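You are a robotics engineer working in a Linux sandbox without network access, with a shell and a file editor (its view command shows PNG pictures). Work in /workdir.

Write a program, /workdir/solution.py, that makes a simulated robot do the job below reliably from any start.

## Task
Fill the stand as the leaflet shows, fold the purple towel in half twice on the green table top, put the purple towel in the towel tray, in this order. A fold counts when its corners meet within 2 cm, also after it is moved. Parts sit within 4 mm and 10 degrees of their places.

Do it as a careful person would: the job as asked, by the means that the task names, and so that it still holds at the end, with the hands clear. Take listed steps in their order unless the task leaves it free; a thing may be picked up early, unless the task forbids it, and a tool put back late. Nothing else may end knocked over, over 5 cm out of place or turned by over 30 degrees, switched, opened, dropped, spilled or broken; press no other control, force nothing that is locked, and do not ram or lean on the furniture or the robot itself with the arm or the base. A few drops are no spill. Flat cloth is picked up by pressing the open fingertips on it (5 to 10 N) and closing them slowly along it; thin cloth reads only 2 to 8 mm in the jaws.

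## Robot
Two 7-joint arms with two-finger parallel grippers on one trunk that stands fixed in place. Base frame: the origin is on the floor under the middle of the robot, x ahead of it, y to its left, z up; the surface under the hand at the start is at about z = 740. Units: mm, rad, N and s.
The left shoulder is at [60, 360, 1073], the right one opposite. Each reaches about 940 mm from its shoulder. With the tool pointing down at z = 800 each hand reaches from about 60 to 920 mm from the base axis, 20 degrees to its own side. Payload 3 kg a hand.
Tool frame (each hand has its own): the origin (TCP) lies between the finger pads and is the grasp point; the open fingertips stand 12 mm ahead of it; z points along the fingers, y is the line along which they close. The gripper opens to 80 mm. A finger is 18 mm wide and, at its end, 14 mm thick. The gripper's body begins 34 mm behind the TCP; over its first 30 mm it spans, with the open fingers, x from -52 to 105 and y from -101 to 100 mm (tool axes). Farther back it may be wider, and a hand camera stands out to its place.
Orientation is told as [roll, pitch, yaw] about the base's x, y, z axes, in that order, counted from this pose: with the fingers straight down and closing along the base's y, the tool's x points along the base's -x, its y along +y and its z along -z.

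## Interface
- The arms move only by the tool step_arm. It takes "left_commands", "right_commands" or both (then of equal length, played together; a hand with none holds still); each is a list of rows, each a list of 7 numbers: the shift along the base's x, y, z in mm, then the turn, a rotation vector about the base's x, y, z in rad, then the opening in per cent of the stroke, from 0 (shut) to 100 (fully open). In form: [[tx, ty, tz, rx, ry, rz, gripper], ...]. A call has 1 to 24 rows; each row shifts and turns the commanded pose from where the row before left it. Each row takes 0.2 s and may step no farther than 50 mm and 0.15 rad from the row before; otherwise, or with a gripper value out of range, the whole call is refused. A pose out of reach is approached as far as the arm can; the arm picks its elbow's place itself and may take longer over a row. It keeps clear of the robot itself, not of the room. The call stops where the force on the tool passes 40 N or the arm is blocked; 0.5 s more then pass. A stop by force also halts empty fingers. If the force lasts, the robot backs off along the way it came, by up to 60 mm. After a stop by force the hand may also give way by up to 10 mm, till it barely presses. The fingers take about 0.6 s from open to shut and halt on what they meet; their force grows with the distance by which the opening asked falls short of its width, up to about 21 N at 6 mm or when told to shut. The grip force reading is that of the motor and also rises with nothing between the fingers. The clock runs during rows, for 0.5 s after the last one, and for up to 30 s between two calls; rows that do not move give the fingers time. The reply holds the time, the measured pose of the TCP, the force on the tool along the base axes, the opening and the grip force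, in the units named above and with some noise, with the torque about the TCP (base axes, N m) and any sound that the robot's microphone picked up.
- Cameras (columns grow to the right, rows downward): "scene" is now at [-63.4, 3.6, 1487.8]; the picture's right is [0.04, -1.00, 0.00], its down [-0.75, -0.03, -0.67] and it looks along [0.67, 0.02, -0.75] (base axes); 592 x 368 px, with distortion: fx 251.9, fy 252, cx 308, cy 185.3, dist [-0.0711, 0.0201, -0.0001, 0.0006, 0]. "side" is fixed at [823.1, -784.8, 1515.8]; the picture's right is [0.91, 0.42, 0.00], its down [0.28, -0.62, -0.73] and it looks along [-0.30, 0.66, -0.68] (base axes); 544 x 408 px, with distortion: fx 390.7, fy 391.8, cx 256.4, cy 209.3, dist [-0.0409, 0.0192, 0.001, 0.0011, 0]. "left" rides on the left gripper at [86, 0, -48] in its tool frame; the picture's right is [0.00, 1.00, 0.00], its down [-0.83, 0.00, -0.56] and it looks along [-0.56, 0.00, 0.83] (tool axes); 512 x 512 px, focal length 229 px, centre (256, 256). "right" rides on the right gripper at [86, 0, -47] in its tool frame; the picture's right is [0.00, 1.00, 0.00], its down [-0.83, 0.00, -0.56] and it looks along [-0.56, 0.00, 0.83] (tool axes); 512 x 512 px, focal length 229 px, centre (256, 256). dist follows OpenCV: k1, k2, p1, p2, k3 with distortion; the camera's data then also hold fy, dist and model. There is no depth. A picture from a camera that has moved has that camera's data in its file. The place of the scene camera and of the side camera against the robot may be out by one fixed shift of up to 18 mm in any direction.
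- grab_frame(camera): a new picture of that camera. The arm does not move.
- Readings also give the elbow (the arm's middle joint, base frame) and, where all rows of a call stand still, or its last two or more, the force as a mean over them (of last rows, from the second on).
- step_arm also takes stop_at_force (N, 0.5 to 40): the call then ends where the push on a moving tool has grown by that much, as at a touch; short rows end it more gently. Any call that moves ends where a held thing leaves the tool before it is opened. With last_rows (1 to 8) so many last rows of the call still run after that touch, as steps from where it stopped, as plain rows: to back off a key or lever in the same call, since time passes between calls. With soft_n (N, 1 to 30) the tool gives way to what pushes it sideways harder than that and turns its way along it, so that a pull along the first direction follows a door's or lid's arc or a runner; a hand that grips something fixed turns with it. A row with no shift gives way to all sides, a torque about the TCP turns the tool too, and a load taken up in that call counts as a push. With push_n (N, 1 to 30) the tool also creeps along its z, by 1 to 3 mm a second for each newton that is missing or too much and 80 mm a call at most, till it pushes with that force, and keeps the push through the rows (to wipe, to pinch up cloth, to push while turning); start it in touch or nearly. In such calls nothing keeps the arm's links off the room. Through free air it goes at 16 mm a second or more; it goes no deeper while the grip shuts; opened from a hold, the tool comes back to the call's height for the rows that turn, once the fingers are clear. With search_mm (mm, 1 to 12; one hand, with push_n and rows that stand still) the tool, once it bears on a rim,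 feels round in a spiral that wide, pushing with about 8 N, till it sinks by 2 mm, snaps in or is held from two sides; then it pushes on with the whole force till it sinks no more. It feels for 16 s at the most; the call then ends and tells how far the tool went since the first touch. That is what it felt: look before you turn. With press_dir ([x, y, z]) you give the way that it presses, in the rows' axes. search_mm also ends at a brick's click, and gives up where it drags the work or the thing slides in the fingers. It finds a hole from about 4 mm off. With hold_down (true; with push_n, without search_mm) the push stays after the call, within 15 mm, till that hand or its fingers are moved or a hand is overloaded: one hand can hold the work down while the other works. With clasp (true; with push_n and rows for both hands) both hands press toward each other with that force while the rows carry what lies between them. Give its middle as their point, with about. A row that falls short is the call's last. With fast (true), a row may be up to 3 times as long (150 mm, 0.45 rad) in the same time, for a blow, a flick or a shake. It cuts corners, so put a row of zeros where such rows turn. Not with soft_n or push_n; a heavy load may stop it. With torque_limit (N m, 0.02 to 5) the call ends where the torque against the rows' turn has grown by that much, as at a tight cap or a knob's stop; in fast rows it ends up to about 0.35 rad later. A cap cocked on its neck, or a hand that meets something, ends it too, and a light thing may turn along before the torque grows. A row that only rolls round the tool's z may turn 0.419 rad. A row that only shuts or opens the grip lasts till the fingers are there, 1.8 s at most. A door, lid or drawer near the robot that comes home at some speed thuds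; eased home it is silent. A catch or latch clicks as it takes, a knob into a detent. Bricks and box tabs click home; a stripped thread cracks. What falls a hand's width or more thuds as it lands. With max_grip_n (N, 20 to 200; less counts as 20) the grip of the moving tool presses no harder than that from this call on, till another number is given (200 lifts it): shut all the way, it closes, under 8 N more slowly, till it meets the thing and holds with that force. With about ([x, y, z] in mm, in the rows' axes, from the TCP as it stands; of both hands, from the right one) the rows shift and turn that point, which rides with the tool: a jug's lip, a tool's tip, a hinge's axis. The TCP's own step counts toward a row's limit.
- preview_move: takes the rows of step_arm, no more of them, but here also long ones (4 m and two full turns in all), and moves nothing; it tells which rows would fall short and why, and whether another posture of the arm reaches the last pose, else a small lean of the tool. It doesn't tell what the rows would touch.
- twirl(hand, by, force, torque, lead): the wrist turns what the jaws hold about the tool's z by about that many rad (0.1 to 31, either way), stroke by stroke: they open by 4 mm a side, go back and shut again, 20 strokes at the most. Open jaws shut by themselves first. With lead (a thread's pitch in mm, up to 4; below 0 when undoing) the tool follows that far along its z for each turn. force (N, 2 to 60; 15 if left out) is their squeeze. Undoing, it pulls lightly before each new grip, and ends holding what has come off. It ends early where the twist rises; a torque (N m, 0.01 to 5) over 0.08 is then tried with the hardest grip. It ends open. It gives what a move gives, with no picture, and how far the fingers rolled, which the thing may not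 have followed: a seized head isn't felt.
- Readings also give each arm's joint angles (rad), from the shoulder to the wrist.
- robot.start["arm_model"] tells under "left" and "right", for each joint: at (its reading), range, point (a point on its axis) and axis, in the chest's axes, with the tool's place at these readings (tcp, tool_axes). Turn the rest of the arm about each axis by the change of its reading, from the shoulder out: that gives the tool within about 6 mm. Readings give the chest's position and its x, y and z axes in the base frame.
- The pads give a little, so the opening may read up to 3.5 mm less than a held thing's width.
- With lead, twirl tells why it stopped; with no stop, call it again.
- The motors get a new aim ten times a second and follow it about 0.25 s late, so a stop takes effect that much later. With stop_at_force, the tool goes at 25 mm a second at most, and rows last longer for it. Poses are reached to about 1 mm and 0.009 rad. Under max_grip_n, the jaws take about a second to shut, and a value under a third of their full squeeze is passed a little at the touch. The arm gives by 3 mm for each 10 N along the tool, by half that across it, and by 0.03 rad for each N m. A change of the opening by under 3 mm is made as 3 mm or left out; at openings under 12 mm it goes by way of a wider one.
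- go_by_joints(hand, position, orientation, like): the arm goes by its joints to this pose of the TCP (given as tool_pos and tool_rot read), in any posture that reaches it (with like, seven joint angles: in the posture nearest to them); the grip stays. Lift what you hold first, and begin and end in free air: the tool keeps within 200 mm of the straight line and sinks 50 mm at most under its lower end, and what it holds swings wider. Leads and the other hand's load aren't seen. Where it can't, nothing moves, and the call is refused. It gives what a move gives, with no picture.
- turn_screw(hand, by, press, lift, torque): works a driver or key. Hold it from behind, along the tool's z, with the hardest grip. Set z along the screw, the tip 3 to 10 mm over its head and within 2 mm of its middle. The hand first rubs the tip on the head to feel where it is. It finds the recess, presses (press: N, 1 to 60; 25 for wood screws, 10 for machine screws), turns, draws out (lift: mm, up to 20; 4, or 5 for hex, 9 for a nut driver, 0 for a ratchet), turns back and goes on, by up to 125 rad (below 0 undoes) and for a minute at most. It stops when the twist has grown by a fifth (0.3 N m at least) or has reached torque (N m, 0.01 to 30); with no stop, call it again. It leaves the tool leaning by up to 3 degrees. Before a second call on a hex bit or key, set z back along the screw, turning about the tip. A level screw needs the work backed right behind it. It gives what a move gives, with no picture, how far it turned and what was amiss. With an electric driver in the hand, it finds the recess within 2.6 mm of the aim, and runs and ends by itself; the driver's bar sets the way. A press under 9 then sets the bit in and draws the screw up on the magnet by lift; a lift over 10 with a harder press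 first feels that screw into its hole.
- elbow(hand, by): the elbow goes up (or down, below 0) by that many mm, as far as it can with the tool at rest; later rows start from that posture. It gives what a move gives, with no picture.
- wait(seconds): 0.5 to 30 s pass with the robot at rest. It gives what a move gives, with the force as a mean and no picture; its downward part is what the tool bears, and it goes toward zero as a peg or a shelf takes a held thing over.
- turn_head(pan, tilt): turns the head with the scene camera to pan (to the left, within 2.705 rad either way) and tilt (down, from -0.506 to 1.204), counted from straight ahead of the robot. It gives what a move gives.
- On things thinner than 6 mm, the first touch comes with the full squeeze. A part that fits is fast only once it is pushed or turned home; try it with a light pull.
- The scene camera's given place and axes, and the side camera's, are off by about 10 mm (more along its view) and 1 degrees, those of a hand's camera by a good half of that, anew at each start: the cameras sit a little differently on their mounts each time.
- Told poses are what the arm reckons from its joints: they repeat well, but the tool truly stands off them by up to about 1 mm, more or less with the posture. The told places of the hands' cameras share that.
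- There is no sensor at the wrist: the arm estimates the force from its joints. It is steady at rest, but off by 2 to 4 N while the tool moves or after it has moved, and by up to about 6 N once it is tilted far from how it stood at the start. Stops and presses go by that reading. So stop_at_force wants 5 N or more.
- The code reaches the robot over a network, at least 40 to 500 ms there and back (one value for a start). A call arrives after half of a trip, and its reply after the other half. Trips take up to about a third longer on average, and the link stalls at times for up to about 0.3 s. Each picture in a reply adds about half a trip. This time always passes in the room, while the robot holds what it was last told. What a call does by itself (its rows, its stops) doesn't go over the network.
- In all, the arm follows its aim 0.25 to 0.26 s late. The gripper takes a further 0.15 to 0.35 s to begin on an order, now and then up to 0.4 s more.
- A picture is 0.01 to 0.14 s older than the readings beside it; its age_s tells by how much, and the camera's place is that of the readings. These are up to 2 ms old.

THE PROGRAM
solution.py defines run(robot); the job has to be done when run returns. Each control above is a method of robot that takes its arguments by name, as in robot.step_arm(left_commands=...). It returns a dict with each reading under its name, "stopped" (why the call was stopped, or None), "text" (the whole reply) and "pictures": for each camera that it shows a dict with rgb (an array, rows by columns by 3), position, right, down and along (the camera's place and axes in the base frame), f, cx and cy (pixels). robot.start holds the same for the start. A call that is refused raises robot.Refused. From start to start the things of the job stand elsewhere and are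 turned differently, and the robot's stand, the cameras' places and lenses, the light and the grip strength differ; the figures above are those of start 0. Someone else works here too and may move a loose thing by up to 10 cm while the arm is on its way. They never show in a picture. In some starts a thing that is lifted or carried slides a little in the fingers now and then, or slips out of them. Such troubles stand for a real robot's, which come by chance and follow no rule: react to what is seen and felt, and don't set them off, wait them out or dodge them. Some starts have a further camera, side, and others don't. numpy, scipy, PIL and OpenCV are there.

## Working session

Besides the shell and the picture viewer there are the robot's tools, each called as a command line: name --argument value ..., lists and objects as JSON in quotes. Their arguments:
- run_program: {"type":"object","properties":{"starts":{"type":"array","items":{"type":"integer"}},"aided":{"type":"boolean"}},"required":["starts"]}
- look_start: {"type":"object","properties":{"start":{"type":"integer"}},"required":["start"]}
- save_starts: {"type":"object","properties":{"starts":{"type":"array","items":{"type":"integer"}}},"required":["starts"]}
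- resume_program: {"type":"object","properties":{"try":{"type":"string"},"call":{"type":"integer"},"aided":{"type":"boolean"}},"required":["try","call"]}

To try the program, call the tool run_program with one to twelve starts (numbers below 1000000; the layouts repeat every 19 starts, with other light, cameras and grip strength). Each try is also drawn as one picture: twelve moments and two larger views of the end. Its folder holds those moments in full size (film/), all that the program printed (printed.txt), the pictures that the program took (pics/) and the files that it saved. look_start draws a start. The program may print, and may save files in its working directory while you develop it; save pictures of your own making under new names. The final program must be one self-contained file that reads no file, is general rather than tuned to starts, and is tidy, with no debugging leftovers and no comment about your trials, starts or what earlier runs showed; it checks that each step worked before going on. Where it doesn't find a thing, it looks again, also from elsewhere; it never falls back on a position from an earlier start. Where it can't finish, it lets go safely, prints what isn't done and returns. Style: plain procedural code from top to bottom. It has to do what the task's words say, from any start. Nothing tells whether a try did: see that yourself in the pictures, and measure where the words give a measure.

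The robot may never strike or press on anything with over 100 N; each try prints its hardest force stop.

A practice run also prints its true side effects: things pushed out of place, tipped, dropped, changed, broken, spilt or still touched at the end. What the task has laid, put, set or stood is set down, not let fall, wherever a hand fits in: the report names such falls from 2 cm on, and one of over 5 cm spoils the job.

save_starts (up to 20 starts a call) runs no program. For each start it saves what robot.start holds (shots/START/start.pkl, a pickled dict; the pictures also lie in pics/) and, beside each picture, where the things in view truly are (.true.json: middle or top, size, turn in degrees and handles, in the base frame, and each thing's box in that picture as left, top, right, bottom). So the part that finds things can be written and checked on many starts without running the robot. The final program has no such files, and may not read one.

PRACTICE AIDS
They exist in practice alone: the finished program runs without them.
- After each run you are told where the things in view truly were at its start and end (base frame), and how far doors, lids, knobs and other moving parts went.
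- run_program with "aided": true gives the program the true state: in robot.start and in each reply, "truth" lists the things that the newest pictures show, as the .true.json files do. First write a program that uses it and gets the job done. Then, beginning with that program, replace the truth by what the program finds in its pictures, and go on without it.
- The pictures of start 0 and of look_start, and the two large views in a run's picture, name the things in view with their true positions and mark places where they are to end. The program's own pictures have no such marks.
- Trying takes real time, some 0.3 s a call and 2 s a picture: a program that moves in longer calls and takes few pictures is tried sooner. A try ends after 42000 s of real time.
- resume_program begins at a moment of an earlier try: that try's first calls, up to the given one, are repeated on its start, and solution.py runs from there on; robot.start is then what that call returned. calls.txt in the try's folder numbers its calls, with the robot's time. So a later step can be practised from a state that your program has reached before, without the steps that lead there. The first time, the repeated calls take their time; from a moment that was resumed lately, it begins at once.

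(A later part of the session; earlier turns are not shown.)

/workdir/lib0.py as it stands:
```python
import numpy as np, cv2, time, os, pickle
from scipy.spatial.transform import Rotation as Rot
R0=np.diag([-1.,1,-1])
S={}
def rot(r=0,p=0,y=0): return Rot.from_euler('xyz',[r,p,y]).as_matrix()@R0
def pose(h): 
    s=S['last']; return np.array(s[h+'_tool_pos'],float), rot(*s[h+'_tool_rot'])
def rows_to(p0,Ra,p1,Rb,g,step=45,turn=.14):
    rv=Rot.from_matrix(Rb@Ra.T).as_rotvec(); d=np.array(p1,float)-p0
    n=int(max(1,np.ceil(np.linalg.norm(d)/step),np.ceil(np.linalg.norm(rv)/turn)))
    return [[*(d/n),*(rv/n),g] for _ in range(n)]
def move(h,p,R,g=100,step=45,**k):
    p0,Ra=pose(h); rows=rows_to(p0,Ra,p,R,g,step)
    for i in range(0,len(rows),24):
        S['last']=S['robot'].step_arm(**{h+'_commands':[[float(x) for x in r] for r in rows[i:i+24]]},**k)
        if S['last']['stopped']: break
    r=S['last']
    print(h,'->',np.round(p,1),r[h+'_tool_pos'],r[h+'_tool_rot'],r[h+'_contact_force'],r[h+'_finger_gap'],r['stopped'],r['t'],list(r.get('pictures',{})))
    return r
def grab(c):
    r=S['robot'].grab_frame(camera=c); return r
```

```bash
cd /workdir; ls runs/002_start0 runs/002_start0/pics; head -8 runs/002_start0/printed.txt; cat runs/002_start0/calls.txt | head -5
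cat > mont.py <<'EOF'
import sys,cv2,numpy as np
# usage: mont.py out cols size files...
out,cols,size=sys.argv[1],int(sys.argv[2]),int(sys.argv[3])
ims=[]
for f in sys.argv[4:]:
    im=cv2.imread(f); s=size/im.shape[1]
    im=cv2.resize(im,None,fx=s,fy=s,interpolation=cv2.INTER_AREA if s<1 else cv2.INTER_CUBIC)
    cv2.putText(im,f.split('/')[-1][:-4],(3,14),0,.45,(0,0,255),1)
    ims.append(im)
H=max(i.shape[0] for i in ims)
ims=[np.pad(i,((0,H-i.shape[0]),(0,size-i.shape[1]),(0,0))) for i in ims]
while len(ims)%cols: ims.append(ims[0]*0)
cv2.imwrite(out,np.vstack([np.hstack(ims[r:r+cols]) for r in range(0,len(ims),cols)]))
EOF
python3 mont.py v/a.png 3 512 $(ls runs/002_start0/pics/*left.png | tail -13 | head -7)
```

```text
runs/002_start0:
calls.txt
film
film.png
pics
printed.txt
solution.py

runs/002_start0/pics:
000_left.json
000_left.png
000_right.json
000_right.png
000_scene.json
000_scene.png
000_side.json
000_side.png
003_left.json
003_left.png
006_left.json
006_left.png
008_left.json
008_left.png
010_left.json
010_left.png
012_left.json
012_left.png
015_left.json
015_left.png
017_left.json
017_left.png
019_left.json
019_left.png
022_left.json
022_left.png
024_left.json
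024_left.png
026_left.json
026_left.png
029_left.json
029_left.png
031_left.json
031_left.png
032_scene.json
032_scene.png
/workdir/runs/002_start0 ['.link', 'solution.py', 'printed.txt', 'pics'] True 2
['Refused', 'start']
dict_keys(['guest stand', 'guest beaker', 'small shampoo bottle', 'small bath foam bottle', 'small lotion bottle', 'guest soap', 'purple towel', 'green table top', 'towel tray', 'guest stand leaflet'])
right -> [ 480 -400 1060] [480.0, -401.1, 1059.8] [0.001, 0.004, 0.004] [-1.7, 2.2, 1.0] 80.0 None 1.7 []
t: 1.7
left_tool_pos: [546.7, 274.4, 1079.0]
left_tool_rot: [0.0, 0.0, 0.0]
left_contact_force: [1.2, 0.6, 0.3]
1 1.7 s step_arm
2 3.5 s step_arm
3 3.7 s grab_frame
4 5.0 s step_arm
5 5.2 s grab_frame
```

View /workdir/v/a.png

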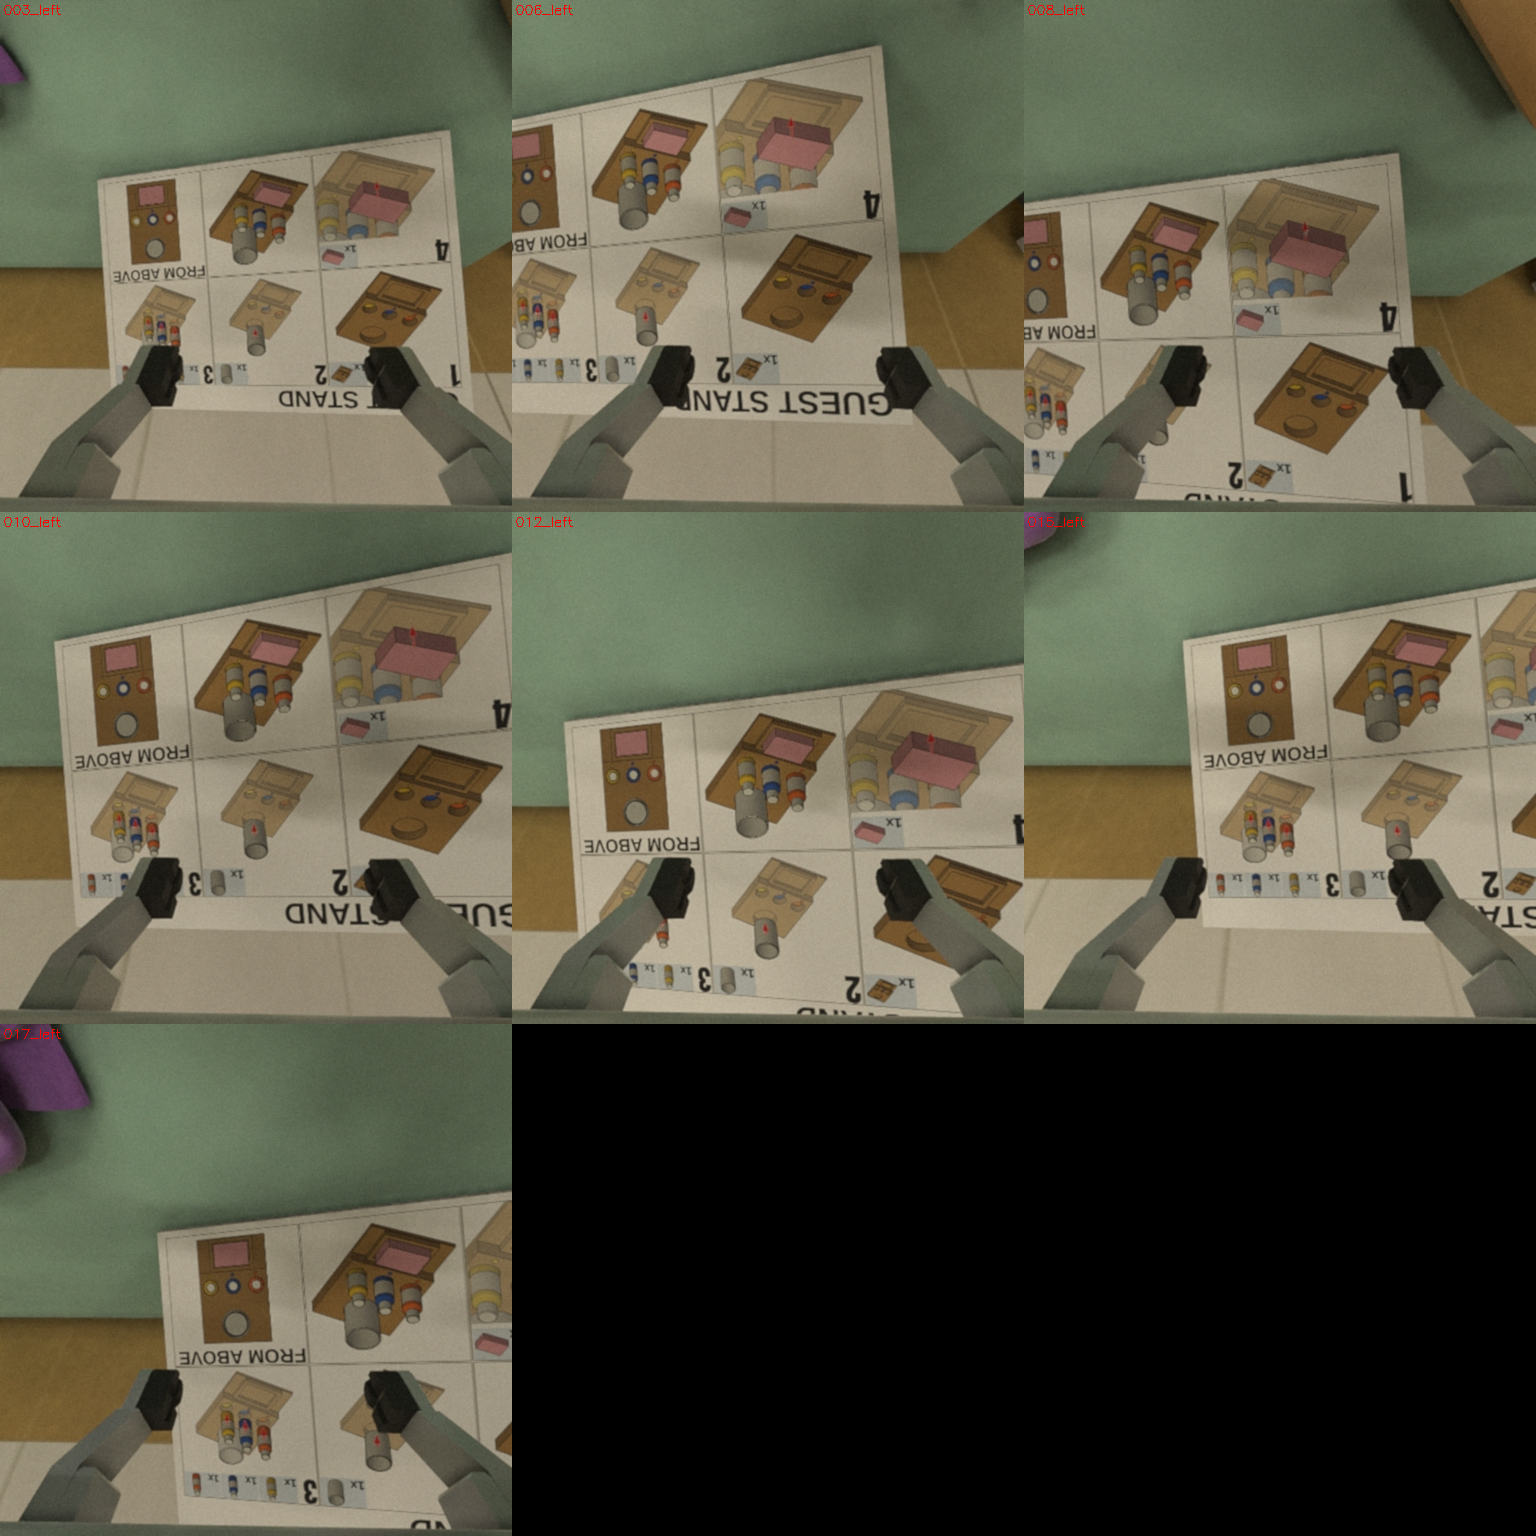

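```bash
cd /workdir; python3 mont.py v/a.png 3 512 $(ls runs/002_start0/pics/*left.png | tail -6)
```

```text
(no output)
```

View /workdir/v/a.png

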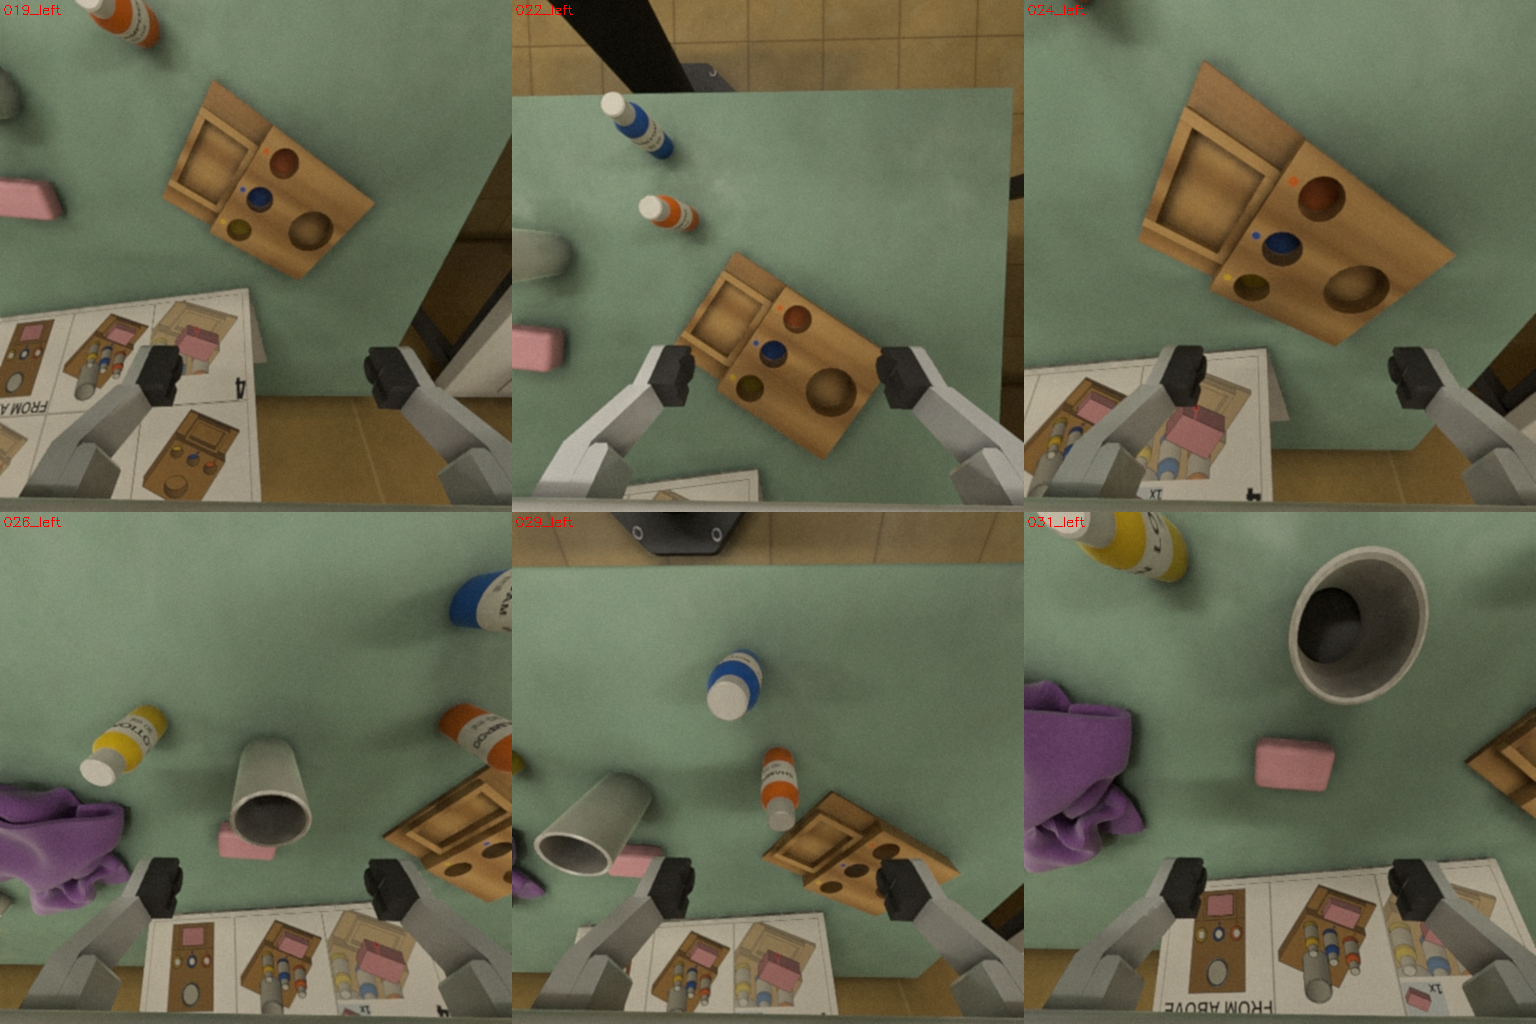

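```bash
cd /workdir; cat >> lib0.py <<'EOF'
def truth(r=None):
    r=r or S['robot'].grab_frame(camera='scene')
    t=r['truth']; t=t['things'] if isinstance(t,dict) else t
    return {x['name']:x for x in t}
def towel(cam='scene'):
    t=truth(S['robot'].grab_frame(camera=cam)).get('purple towel')
    if t: print('   towel',t['own_corners'],t['lies_open'],t['top_z']); return np.array(t['own_corners'])
def step(h,rows,**k):
    r=S['last']=S['robot'].step_arm(**{h+'_commands':[[float(x) for x in r] for r in rows]},**k)
    print(h,'step',r[h+'_tool_pos'],r[h+'_contact_force'],r[h+'_finger_gap'],r[h+'_grasp_force'],r['stopped'],r['t'])
    return r
EOF
cat lib0.py > solution.py; cat >> solution.py <<'EOF'
def run(robot):
    S['robot']=robot; S['last']=robot.start
    t0=time.time()
    T=truth(robot.start); C=np.array(T['purple towel']['own_corners']); c=np.array(T['purple towel']['centre'])
    move('right',[c[0]-30,c[1],900],rot(0,0.55,0)); grab('right')
    move('right',[c[0]-60,c[1],860],rot(0,0.0,0)); grab('right')
    move('right',[c[0]+60,c[1]-30,860],rot(0,0.3,0)); grab('right')
    d=c[:2]-C[2,:2]; d/=np.linalg.norm(d)
    p=C[2,:2]+d*30
    yaw=np.arctan2(-d[1],-d[0])
    print('yaw',yaw,time.time()-t0)
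    move('right',[p[0],p[1],790],rot(0,0,yaw),g=40); grab('right')
    move('right',[p[0],p[1],765],rot(0,0,yaw),g=40)
    step('right',[[0,0,-4,0,0,0,40]]*6,stop_at_force=6)
    grab('right')
    step('right',[[0,0,0,0,0,0,g] for g in (40,40,35,30,25,20,15,10,5,0,0,0)],push_n=7)
    grab('right'); print(time.time()-t0)
    move('right',[p[0],p[1],800],rot(0,0,yaw),g=0,step=15); grab('right'); towel()
    move('right',[600,-150,1000],rot(0,0,yaw),g=0,step=25); towel('side');towel()
    move('right',[600,-150,1250],rot(0,0,yaw),g=0,step=25); towel('side');towel()
    print(time.time()-t0)
    move('left',[500,200,1050],rot(-1.2,0,0)); grab('left'); towel('side')
    print(time.time()-t0)
EOF
```

```text
(no output)
```

run_program --starts '[0]' --aided true

```text
start 0: the program ran to its end; ended at 26 s after 25 calls; force stops 0; side effects: guest towel is still touched; picture: runs/003_start0/film.png
truly, at the start (base frame, mm): guest stand middle [621.0, 357.0, 751.0], turned -34.0 degrees; guest beaker middle [516.0, 108.0, 778.0], turned -171.0 degrees; small shampoo bottle middle [479.0, 258.0, 778.0], turned 31.0 degrees; small bath foam bottle middle [402.0, 232.0, 778.0], turned 41.0 degrees; small lotion bottle middle [478.0, 12.0, 778.0], turned -44.0 degrees; guest soap middle [617.0, 87.0, 751.0], turned 84.0 degrees; purple towel middle [623.0, -148.0, 761.0], its own corners [[509.0, -176.0, 743.0], [607.0, -242.0, 752.0], [782.0, -231.0, 743.0], [541.0, -181.0, 800.0]], 27% lying open; green table top top [715.0, -100.0, 740.0], turned -90.0 degrees; towel tray top [656.0, -424.0, 744.0], turned -77.0 degrees; towel tray middle [656.0, -424.0, 752.0], turned -77.0 degrees; guest stand leaflet middle [883.0, 141.0, 873.0], turned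 -81.0 degrees
truly, at the end (base frame, mm): guest stand middle [621.0, 357.0, 751.0], turned -34.0 degrees; guest beaker middle [516.0, 108.0, 778.0], turned -171.0 degrees; small shampoo bottle middle [479.0, 258.0, 778.0], turned 31.0 degrees; small bath foam bottle middle [402.0, 232.0, 778.0], turned 41.0 degrees; small lotion bottle middle [478.0, 12.0, 778.0], turned -44.0 degrees; guest soap middle [617.0, 87.0, 751.0], turned 84.0 degrees; purple towel middle [571.0, -134.0, 1024.0], its own corners [[557.0, -163.0, 773.0], [598.0, -158.0, 858.0], [629.0, -165.0, 1248.0], [631.0, -178.0, 1040.0]], 10% lying open; green table top top [715.0, -100.0, 740.0], turned -90.0 degrees; towel tray top [656.0, -424.0, 744.0], turned -77.0 degrees; guest stand leaflet middle [883.0, 141.0, 873.0], turned -81.0 degrees
right -> [ 593. -148.  900.] [593.0, -148.6, 899.1] [-0.002, 0.55, 0.0] [-1.3, 2.6, -1.2] 80.0 None 2.0 []
right -> [ 563. -148.  860.] [562.9, -148.6, 861.1] [0.007, -0.003, -0.003] [-2.7, -0.4, -0.9] 80.0 None 3.9 []
right -> [ 683. -178.  860.] [683.1, -177.7, 860.1] [-0.002, 0.304, 0.005] [-3.2, 1.3, 0.8] 80.0 None 5.4 []
yaw -0.4811021953005591 15.0027916431427
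right -> [ 755.4 -217.1  790. ] [755.2, -216.8, 789.8] [-0.002, 0.0, -0.484] [-1.0, -0.8, -0.1] 32.0 None 7.3 []
right -> [ 755.4 -217.1  765. ] [755.6, -216.8, 764.8] [-0.003, 0.0, -0.482] [-1.2, -1.6, -1.4] 32.0 None 8.5 []
right step [755.2, -217.1, 754.9] [-2.6, 2.6, 2.9] 32.0 0.0 stopped in row 4 (right hand): the force on the tool changed by as much as was asked; the commanded pose now lies on the row's line, as far along as the tool got 10.1
right step [756.5, -217.2, 754.4] [-0.8, -0.3, 7.4] 5.8 15.1 None 13.8
76.99209809303284
right -> [ 755.4 -217.1  800. ] [754.6, -216.7, 796.5] [-0.004, 0.009, -0.473] [-0.5, 0.9, 0.1] 5.8 None 15.6 []
   towel [[509.0, -176.0, 743.0], [607.0, -242.0, 752.0], [784.0, -231.0, 794.0], [541.0, -181.0, 800.0]] 0.26 812.0
right -> [ 600 -150 1000] [599.1, -149.6, 999.5] [0.0, -0.002, -0.485] [0.7, 1.3, -0.3] 5.8 None 18.9 []
   towel [[509.0, -176.0, 743.0], [612.0, -230.0, 771.0], [628.0, -164.0, 998.0], [544.0, -190.0, 791.0]] 0.17 1013.0
   towel [[509.0, -176.0, 743.0], [612.0, -230.0, 771.0], [629.0, -164.0, 997.0], [574.0, -190.0, 788.0]] 0.17 1013.0
right -> [ 600 -150 1250] [600.4, -150.3, 1251.0] [0.0, -0.002, -0.487] [-1.4, 1.5, 0.6] 5.8 None 22.3 []
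   towel [[553.0, -166.0, 774.0], [613.0, -169.0, 860.0], [629.0, -165.0, 1248.0], [632.0, -183.0, 1041.0]] 0.1 1261.0
   towel [[553.0, -152.0, 772.0], [599.0, -154.0, 857.0], [629.0, -165.0, 1248.0], [628.0, -178.0, 1039.0]] 0.1 1261.0
180.27766489982605
left -> [ 500  200 1050] [500.0, 199.5, 1051.1] [-1.202, -0.002, -0.003] [1.7, -0.1, 0.3] 80.0 None 25.2 []
   towel [[557.0, -162.0, 773.0], [601.0, -157.0, 858.0], [629.0, -165.0, 1248.0], [633.0, -175.0, 1040.0]] 0.1 1261.0
205.85047364234924
```

```bash
cd /workdir; R=$(ls -d runs/* | tail -1); ls $R/pics/*.png | xargs -n1 basename | tr '\n' ' '; python3 mont.py v/a.png 4 448 $(ls $R/pics/*.png | tail -n +5)
```

```text
000_left.png 000_right.png 000_scene.png 000_side.png 002_right.png 004_right.png 007_right.png 009_right.png 012_right.png 015_right.png 017_right.png 018_scene.png 020_side.png 021_scene.png 023_side.png 024_scene.png 026_left.png 027_side.png 
```

View /workdir/v/a.png

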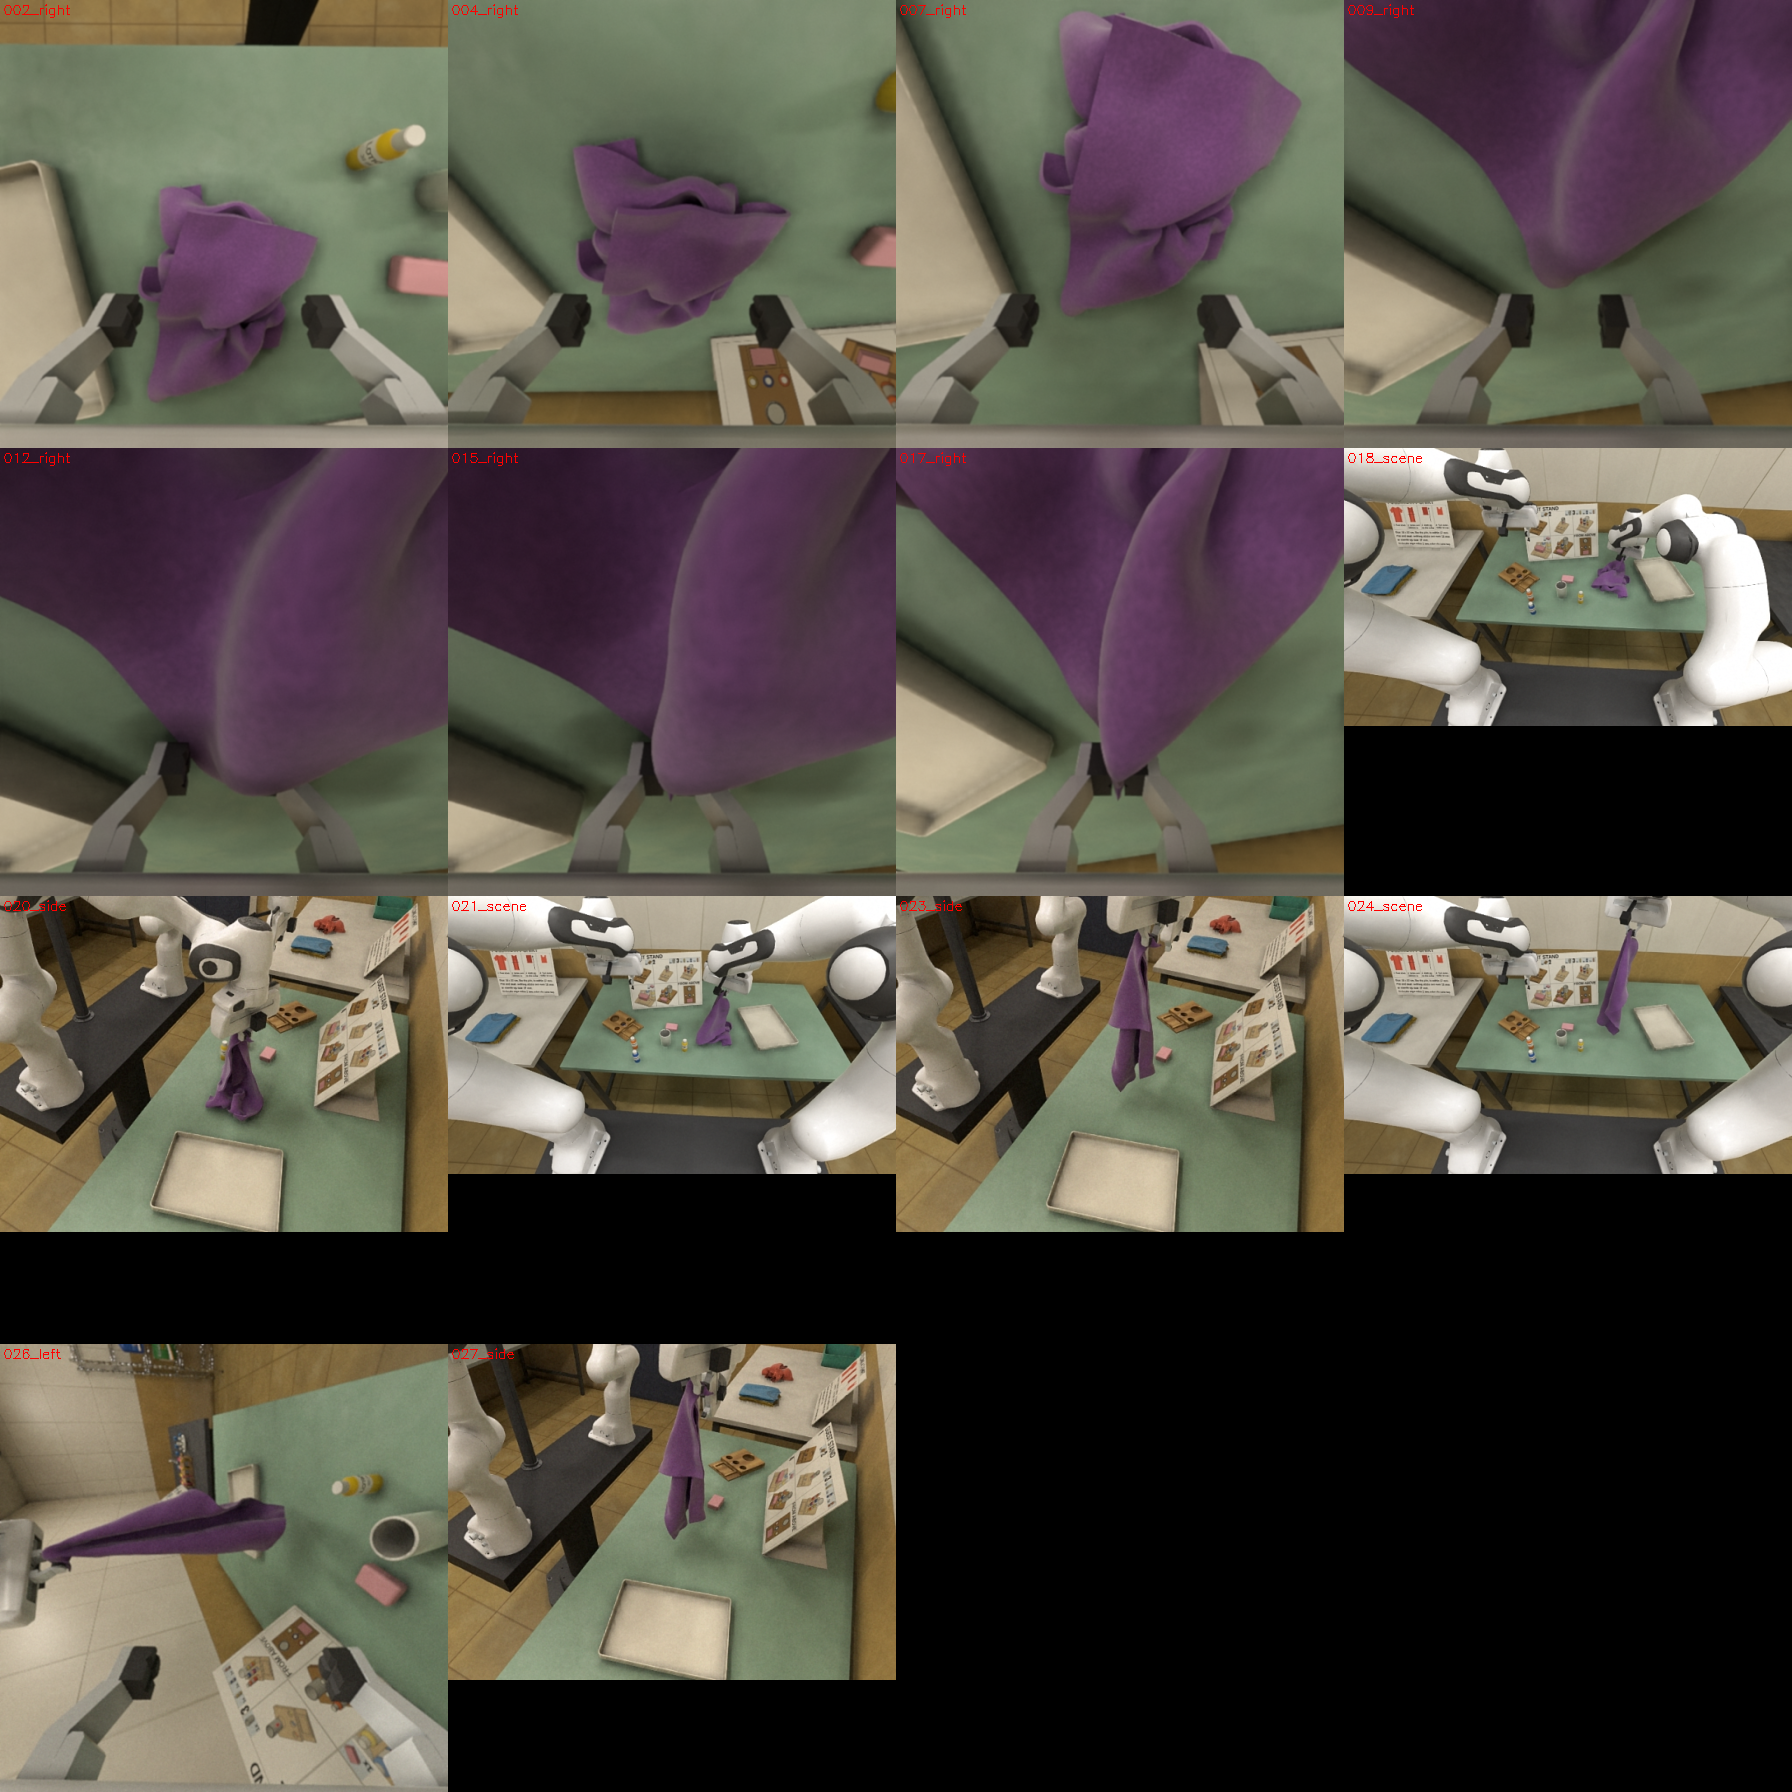

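```bash
cd /workdir; python3 -c "import mujoco" 2>&1 | tail -1; pip list 2>/dev/null | head -40 | tr -s ' ' | tr '\n' ';'; which gcc g++ cc
cat > lib0.py <<'EOF'
import numpy as np, cv2, time, os, pickle, json
from scipy.spatial.transform import Rotation as Rot
R0=np.diag([-1.,1,-1])
S={'grip':{'left':100,'right':100},'t0':time.time()}
def rot(r=0,p=0,y=0): return Rot.from_euler('xyz',[r,p,y]).as_matrix()@R0
def Rz(a): return Rot.from_rotvec([0,0,a]).as_matrix()
def pose(h):
    s=S['last']; return np.array(s[h+'_tool_pos'],float), rot(*s[h+'_tool_rot'])
def yaw_of(h):
    R=pose(h)[1]; a=np.arctan2(-R[0,1],R[1,1])
    if h=='left' and a>2.2: a-=2*np.pi
    if h=='right' and a<-2.2: a+=2*np.pi
    return a
def tilt_of(h):
    R=pose(h)[1]; return Rot.from_matrix(R@(Rz(yaw_of(h))@R0).T).as_rotvec()
def P(x,y,z,yaw=0,tx=0,ty=0): return np.array([x,y,z,yaw,tx,ty],float)
def cur(h): 
    t=tilt_of(h); return np.r_[pose(h)[0],yaw_of(h),t[0],t[1]]
def RR(q): return Rot.from_rotvec([q[4],q[5],0]).as_matrix()@Rz(q[3])@R0
def report(tag,hs):
    r=S['last']
    print(f"{r['t']:.1f}/{time.time()-S['t0']:.0f}",tag,*[f"{h[0]} {r[h+'_tool_pos']} F{r[h+'_contact_force']} g{r[h+'_finger_gap']}" for h in hs],(r['stopped'] or '')[:70])
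def play(paths,grips=None,**k):
    rows={}
    for h,path in paths.items():
        p,R=pose(h); out=[]
        for i,q in enumerate(path):
            Rn=RR(q); g=grips[h][i] if grips and h in grips else S['grip'][h]
            out.append([float(x) for x in (*(q[:3]-p),*Rot.from_matrix(Rn@R.T).as_rotvec(),g)]); p,R=q[:3],Rn
        rows[h]=out; S['grip'][h]=out[-1][6]
    n=len(out)
    for i in range(0,n,24):
        S['last']=S['robot'].step_arm(**{h+'_commands':r[i:i+24] for h,r in rows.items()},**k)
        if S['last']['stopped']: break
    report('mv',paths); return S['last']
def move(step=45,grip=None,ease=True,**ways):
    """ways: hand -> pose or list of poses (equal counts)"""
    k={a:ways.pop(a) for a in list(ways) if a not in('left','right')}
    W={h:np.vstack([cur(h),np.atleast_2d(w)]) for h,w in ways.items()}
    seg=np.max([np.maximum(np.linalg.norm(np.diff(w[:,:3],axis=0),axis=1)/step,np.linalg.norm(np.diff(w[:,3:],axis=0),axis=1)/.135) for w in W.values()],axis=0)+1e-6
    s=np.r_[0,np.cumsum(seg)]
    n=int(np.ceil(s[-1]))
    v=np.ones(n)
    if ease and n>2: v=np.r_[.35,.7,np.ones(int(np.ceil(s[-1]-2.1))),.7,.35]
    u=np.cumsum(v)/v.sum()*s[-1]
    if grip: S['grip'].update(grip)
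    return play({h:np.array([np.interp(u,s,w[:,j]) for j in range(6)]).T for h,w in W.items()},**k)
def step(hs,rows,**k):
    S['last']=S['robot'].step_arm(**{h+'_commands':[[float(x) for x in r] for r in rows] for h in hs},**k)
    for h in hs: S['grip'][h]=rows[-1][6]
    report('st',hs); return S['last']
def grab(c): return S['robot'].grab_frame(camera=c)
def truth(r):
    t=r['truth']; t=t['things'] if isinstance(t,dict) else t
    return {x['name']:x for x in t}
def towel(cam='side'):
    t=truth(grab(cam)).get('purple towel')
    if t: print('   towel',t['own_corners'],t['lies_open'],t['top_z']); return np.array(t['own_corners'])
def wrap(h,a):
    c=-0.95 if h=='left' else 1.05
    return (a-c+np.pi)%(2*np.pi)-np.pi+c
def begin(robot): S['robot']=robot; S['last']=robot.start
def pinch(targets,op=40,z0=760):
    move(grip={h:op for h in targets},**{h:[P(*t[:2],max(800,min(cur(h)[2],860)),t[2]),P(*t[:2],z0+15,t[2]),P(*t[:2],z0,t[2])] for h,t in targets.items()})
    step(list(targets),[[0,0,0,0,0,0,op]]*3,push_n=7)
    step(list(targets),[[0,0,0,0,0,0,g] for g in np.r_[np.linspace(op,0,7)[1:],0,0]],push_n=7)
EOF
cat lib0.py > solution.py; cat >> solution.py <<'EOF'
def run(robot):
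    begin(robot)
    T=truth(robot.start); C=np.array(T['purple towel']['own_corners']); c=np.array(T['purple towel']['centre'])
    xc=T['green table top']['top'][0]-110; yc=c[1]+20
    d=c[:2]-C[2,:2]; d/=np.linalg.norm(d)
    p=C[2,:2]+d*25
    yaw=wrap('right',np.arctan2(d[1],d[0]))
    move(right=P(*p,900,yaw),left=P(450,350,1100,-np.pi/2))
    pinch({'right':(*p,yaw)},z0=770)
    move(right=[P(*p,860,yaw),P(xc,yc+100,1200,np.pi/2+.3),P(xc,yc+120,1280,np.pi/2)],step=40); towel()
    move(right=[P(xc,yc+100,1200,np.pi/2),P(xc,yc-50,1060,np.pi/2),P(xc,yc-280,960,np.pi/2)],step=35); C=towel()
    move(left=P(xc,C[0,1]+20,900,-np.pi/2,-.3)); grab('left'); grab('scene')
    d=np.array([xc,yc-280])-C[0,:2]; d/=np.linalg.norm(d); p=C[0,:2]+25*d
    pinch({'left':(*p,wrap('left',np.arctan2(d[1],d[0])))})
    move(left=[P(*p,850,-np.pi/2),P(xc+150,yc+215,1040,-np.pi/2)],right=[cur('right'),P(xc+150,yc-215,1040,np.pi/2)],step=35); towel(); grab('scene')
    move(left=[P(xc+130,yc+215,950,-np.pi/2),P(xc-130,yc+215,830,-np.pi/2)],right=[P(xc+130,yc-215,950,np.pi/2),P(xc-130,yc-215,830,np.pi/2)],step=30); towel(); grab('scene'); grab('left'); grab('right')
EOF
```

```text
which: no gcc in (/usr/local/sbin:/usr/local/bin:/usr/sbin:/usr/bin:/sbin:/bin)
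which: no g++ in (/usr/local/sbin:/usr/local/bin:/usr/sbin:/usr/bin:/sbin:/bin)
which: no cc in (/usr/local/sbin:/usr/local/bin:/usr/sbin:/usr/bin:/sbin:/bin)
```

run_program --starts '[13,14]' --aided true

```text
start 13: the program ran to its end; ended at 48 s after 22 calls; force stops 0; side effects: guest towel is still touched; picture: runs/004_start13/film.png
truly, at the start (base frame, mm): guest stand middle [540.0, 385.0, 751.0], turned 173.0 degrees; guest beaker middle [565.0, 142.0, 778.0], turned 73.0 degrees; small shampoo bottle middle [410.0, 269.0, 778.0], turned 180.0 degrees; small bath foam bottle middle [301.0, 193.0, 778.0], turned 175.0 degrees; small lotion bottle middle [349.0, 278.0, 778.0], turned 148.0 degrees; guest soap middle [356.0, 124.0, 751.0], turned -114.0 degrees; purple towel middle [470.0, -171.0, 761.0], its own corners [[352.0, -160.0, 743.0], [419.0, -235.0, 749.0], [578.0, -300.0, 743.0], [381.0, -175.0, 803.0]], 26% lying open; green table top top [615.0, -150.0, 740.0], turned -90.0 degrees; towel tray top [449.0, -499.0, 744.0], turned -107.0 degrees; towel tray middle [449.0, -499.0, 752.0], turned -107.0 degrees
truly, at the end (base frame, mm): guest stand middle [540.0, 385.0, 751.0], turned 173.0 degrees; guest beaker middle [565.0, 142.0, 778.0], turned 73.0 degrees; small shampoo bottle middle [410.0, 269.0, 778.0], turned 180.0 degrees; small bath foam bottle middle [301.0, 193.0, 778.0], turned 175.0 degrees; small lotion bottle middle [349.0, 278.0, 778.0], turned 148.0 degrees; guest soap middle [356.0, 124.0, 751.0], turned -114.0 degrees; purple towel middle [441.0, -141.0, 758.0], its own corners [[376.0, 86.0, 831.0], [594.0, -15.0, 746.0], [371.0, -385.0, 796.0], [497.0, -197.0, 743.0]], 45%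 lying open; green table top top [615.0, -150.0, 740.0], turned -90.0 degrees; towel tray top [449.0, -499.0, 744.0], turned -107.0 degrees; towel tray middle [449.0, -499.0, 752.0], turned -107.0 degrees
4.5/8 mv r [561.6, -279.8, 899.5] F[-1.0, 1.4, 2.6] g80.0 l [450.8, 349.7, 1100.2] F[1.0, -0.8, 1.1] g80.0 
6.2/14 mv r [561.8, -281.0, 770.4] F[-1.6, 2.6, 2.2] g32.0 
7.5/24 st r [561.9, -280.8, 766.3] F[-1.3, 0.3, 0.3] g32.0 
15.4/75 st r [562.4, -281.1, 755.9] F[-0.7, 1.0, 7.0] g5.6 
19.7/113 mv r [503.6, -31.5, 1277.5] F[-3.3, 0.4, -0.1] g2.8 
   towel [[520.0, 15.0, 769.0], [589.0, -62.0, 860.0], [500.0, -51.0, 1244.0], [487.0, -85.0, 1049.0]] 0.11 1273.0
24.3/151 mv r [505.3, -430.6, 959.6] F[-1.1, 1.1, -0.7] g2.8 
   towel [[475.0, -20.0, 749.0], [588.0, -146.0, 744.0], [504.0, -450.0, 926.0], [430.0, -349.0, 743.0]] 0.37 956.0
27.5/175 mv l [503.8, 0.1, 898.9] F[1.0, 0.8, 2.3] g80.0 
30.1/197 mv l [477.7, -45.3, 761.2] F[0.4, -1.6, 2.3] g32.4 
31.4/205 st l [477.2, -45.0, 757.4] F[1.5, -1.1, 3.4] g32.2 
39.4/261 st l [477.8, -45.5, 756.1] F[-0.1, 0.0, 6.9] g4.4 
42.7/284 mv l [654.5, 65.0, 1037.4] F[0.3, -1.9, -0.1] g2.4 r [656.1, -366.0, 1039.5] F[-2.5, -0.2, -2.3] g2.8 
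   towel [[655.0, 86.0, 1038.0], [696.0, -17.0, 784.0], [655.0, -386.0, 1005.0], [604.0, -200.0, 849.0]] 0.31 1038.0
46.9/320 mv l [375.3, 64.3, 830.3] F[1.3, -1.7, 0.7] g2.4 r [374.1, -366.1, 831.1] F[-0.8, 1.6, 0.1] g2.8 
   towel [[376.0, 86.0, 831.0], [594.0, -15.0, 746.0], [371.0, -385.0, 796.0], [497.0, -197.0, 743.0]] 0.45 831.0

start 14: the program ran to its end; ended at 47 s after 22 calls; force stops 0; side effects: guest towel is still touched; picture: runs/004_start14/film.png
truly, at the start (base frame, mm): guest stand middle [663.0, 394.0, 751.0], turned 8.0 degrees; guest beaker middle [618.0, 178.0, 778.0], turned 121.0 degrees; small shampoo bottle middle [525.0, 288.0, 778.0], turned -18.0 degrees; small bath foam bottle middle [500.0, 374.0, 778.0], turned -17.0 degrees; small lotion bottle middle [465.0, 505.0, 778.0], turned -40.0 degrees; guest soap middle [467.0, 192.0, 751.0], turned -87.0 degrees; purple towel middle [556.0, -87.0, 761.0], its own corners [[461.0, -153.0, 743.0], [559.0, -178.0, 764.0], [688.0, -157.0, 744.0], [501.0, -161.0, 786.0]], 26% lying open; green table top top [665.0, 0.0, 740.0], turned -90.0 degrees; towel tray top [512.0, -415.0, 744.0], turned -87.0 degrees; guest stand leaflet middle [916.0, 295.0, 873.0], turned -90.0 degrees
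truly, at the end (base frame, mm): guest stand middle [663.0, 394.0, 751.0], turned 8.0 degrees; guest beaker middle [618.0, 178.0, 778.0], turned 121.0 degrees; small shampoo bottle middle [525.0, 288.0, 778.0], turned -18.0 degrees; small bath foam bottle middle [500.0, 374.0, 778.0], turned -17.0 degrees; small lotion bottle middle [465.0, 505.0, 778.0], turned -40.0 degrees; guest soap middle [467.0, 192.0, 751.0], turned -87.0 degrees; purple towel middle [522.0, -181.0, 764.0], its own corners [[508.0, -47.0, 743.0], [527.0, 2.0, 762.0], [425.0, -297.0, 795.0], [520.0, -341.0, 747.0]], 32% lying open; green table top top [665.0, 0.0, 740.0], turned -90.0 degrees; towel tray middle [512.0, -415.0, 752.0], turned -87.0 degrees
5.1/10 mv r [665.4, -144.4, 900.5] F[0.4, 1.0, 0.7] g79.9 l [449.7, 349.8, 1101.3] F[-2.6, 2.5, -1.6] g79.9 
6.7/19 mv r [666.2, -146.0, 770.3] F[0.3, -0.5, 1.0] g31.6 
8.0/28 st r [666.1, -146.1, 764.6] F[0.2, -0.5, 0.7] g31.6 
16.4/99 st r [666.5, -146.0, 756.8] F[0.8, -1.1, 6.8] g5.4 
20.5/134 mv r [554.4, 52.7, 1276.0] F[0.1, 0.0, -0.6] g3.1 
   towel [[530.0, 37.0, 795.0], [577.0, 132.0, 850.0], [559.0, 38.0, 1242.0], [530.0, -25.0, 1132.0]] 0.1 1289.0
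24.9/177 mv r [554.3, -346.2, 960.3] F[-0.1, 0.6, 0.4] g3.1 
   towel [[511.0, -38.0, 743.0], [542.0, 12.0, 761.0], [559.0, -359.0, 924.0], [529.0, -380.0, 794.0]] 0.27 973.0
28.2/212 mv l [554.3, -17.8, 900.3] F[-1.4, 1.7, -2.3] g79.9 
30.7/240 mv l [515.9, -63.3, 762.1] F[-2.2, 1.9, 5.1] g31.6 
31.9/254 st l [515.7, -63.2, 761.7] F[-1.7, 1.2, 6.4] g31.6 
39.6/342 st l [516.4, -64.0, 761.7] F[-0.7, 1.7, 7.1] g5.8 
40.9/357 mv l [515.9, -59.1, 833.7] F[-1.6, 1.1, -2.2] g0.0 r [556.7, -345.3, 960.7] F[-0.8, 0.1, 0.3] g3.1 stopped in row 4 (left hand): the held thing left the tool; the comman
   towel [[512.0, -36.0, 743.0], [542.0, 8.0, 761.0], [562.0, -359.0, 925.0], [535.0, -382.0, 796.0]] 0.27 974.0
46.4/402 mv l [424.8, 148.0, 831.1] F[-2.0, 1.1, -2.1] g0.0 r [425.4, -282.5, 829.9] F[0.2, 1.3, 0.2] g3.1 
   towel [[508.0, -47.0, 743.0], [527.0, 2.0, 762.0], [425.0, -296.0, 795.0], [520.0, -341.0, 747.0]] 0.32 843.0
```

```bash
cd /workdir; ls runs; R=$(ls -d runs/*start13 | tail -1); R2=$(ls -d runs/*start14 | tail -1); python3 mont.py v/a.png 5 360 $(ls $R/pics/*.png | tail -n +5)  $(ls $R2/pics/*.png | tail -n +5)
```

```text
002_start0
003_start0
004_start13
004_start14
```

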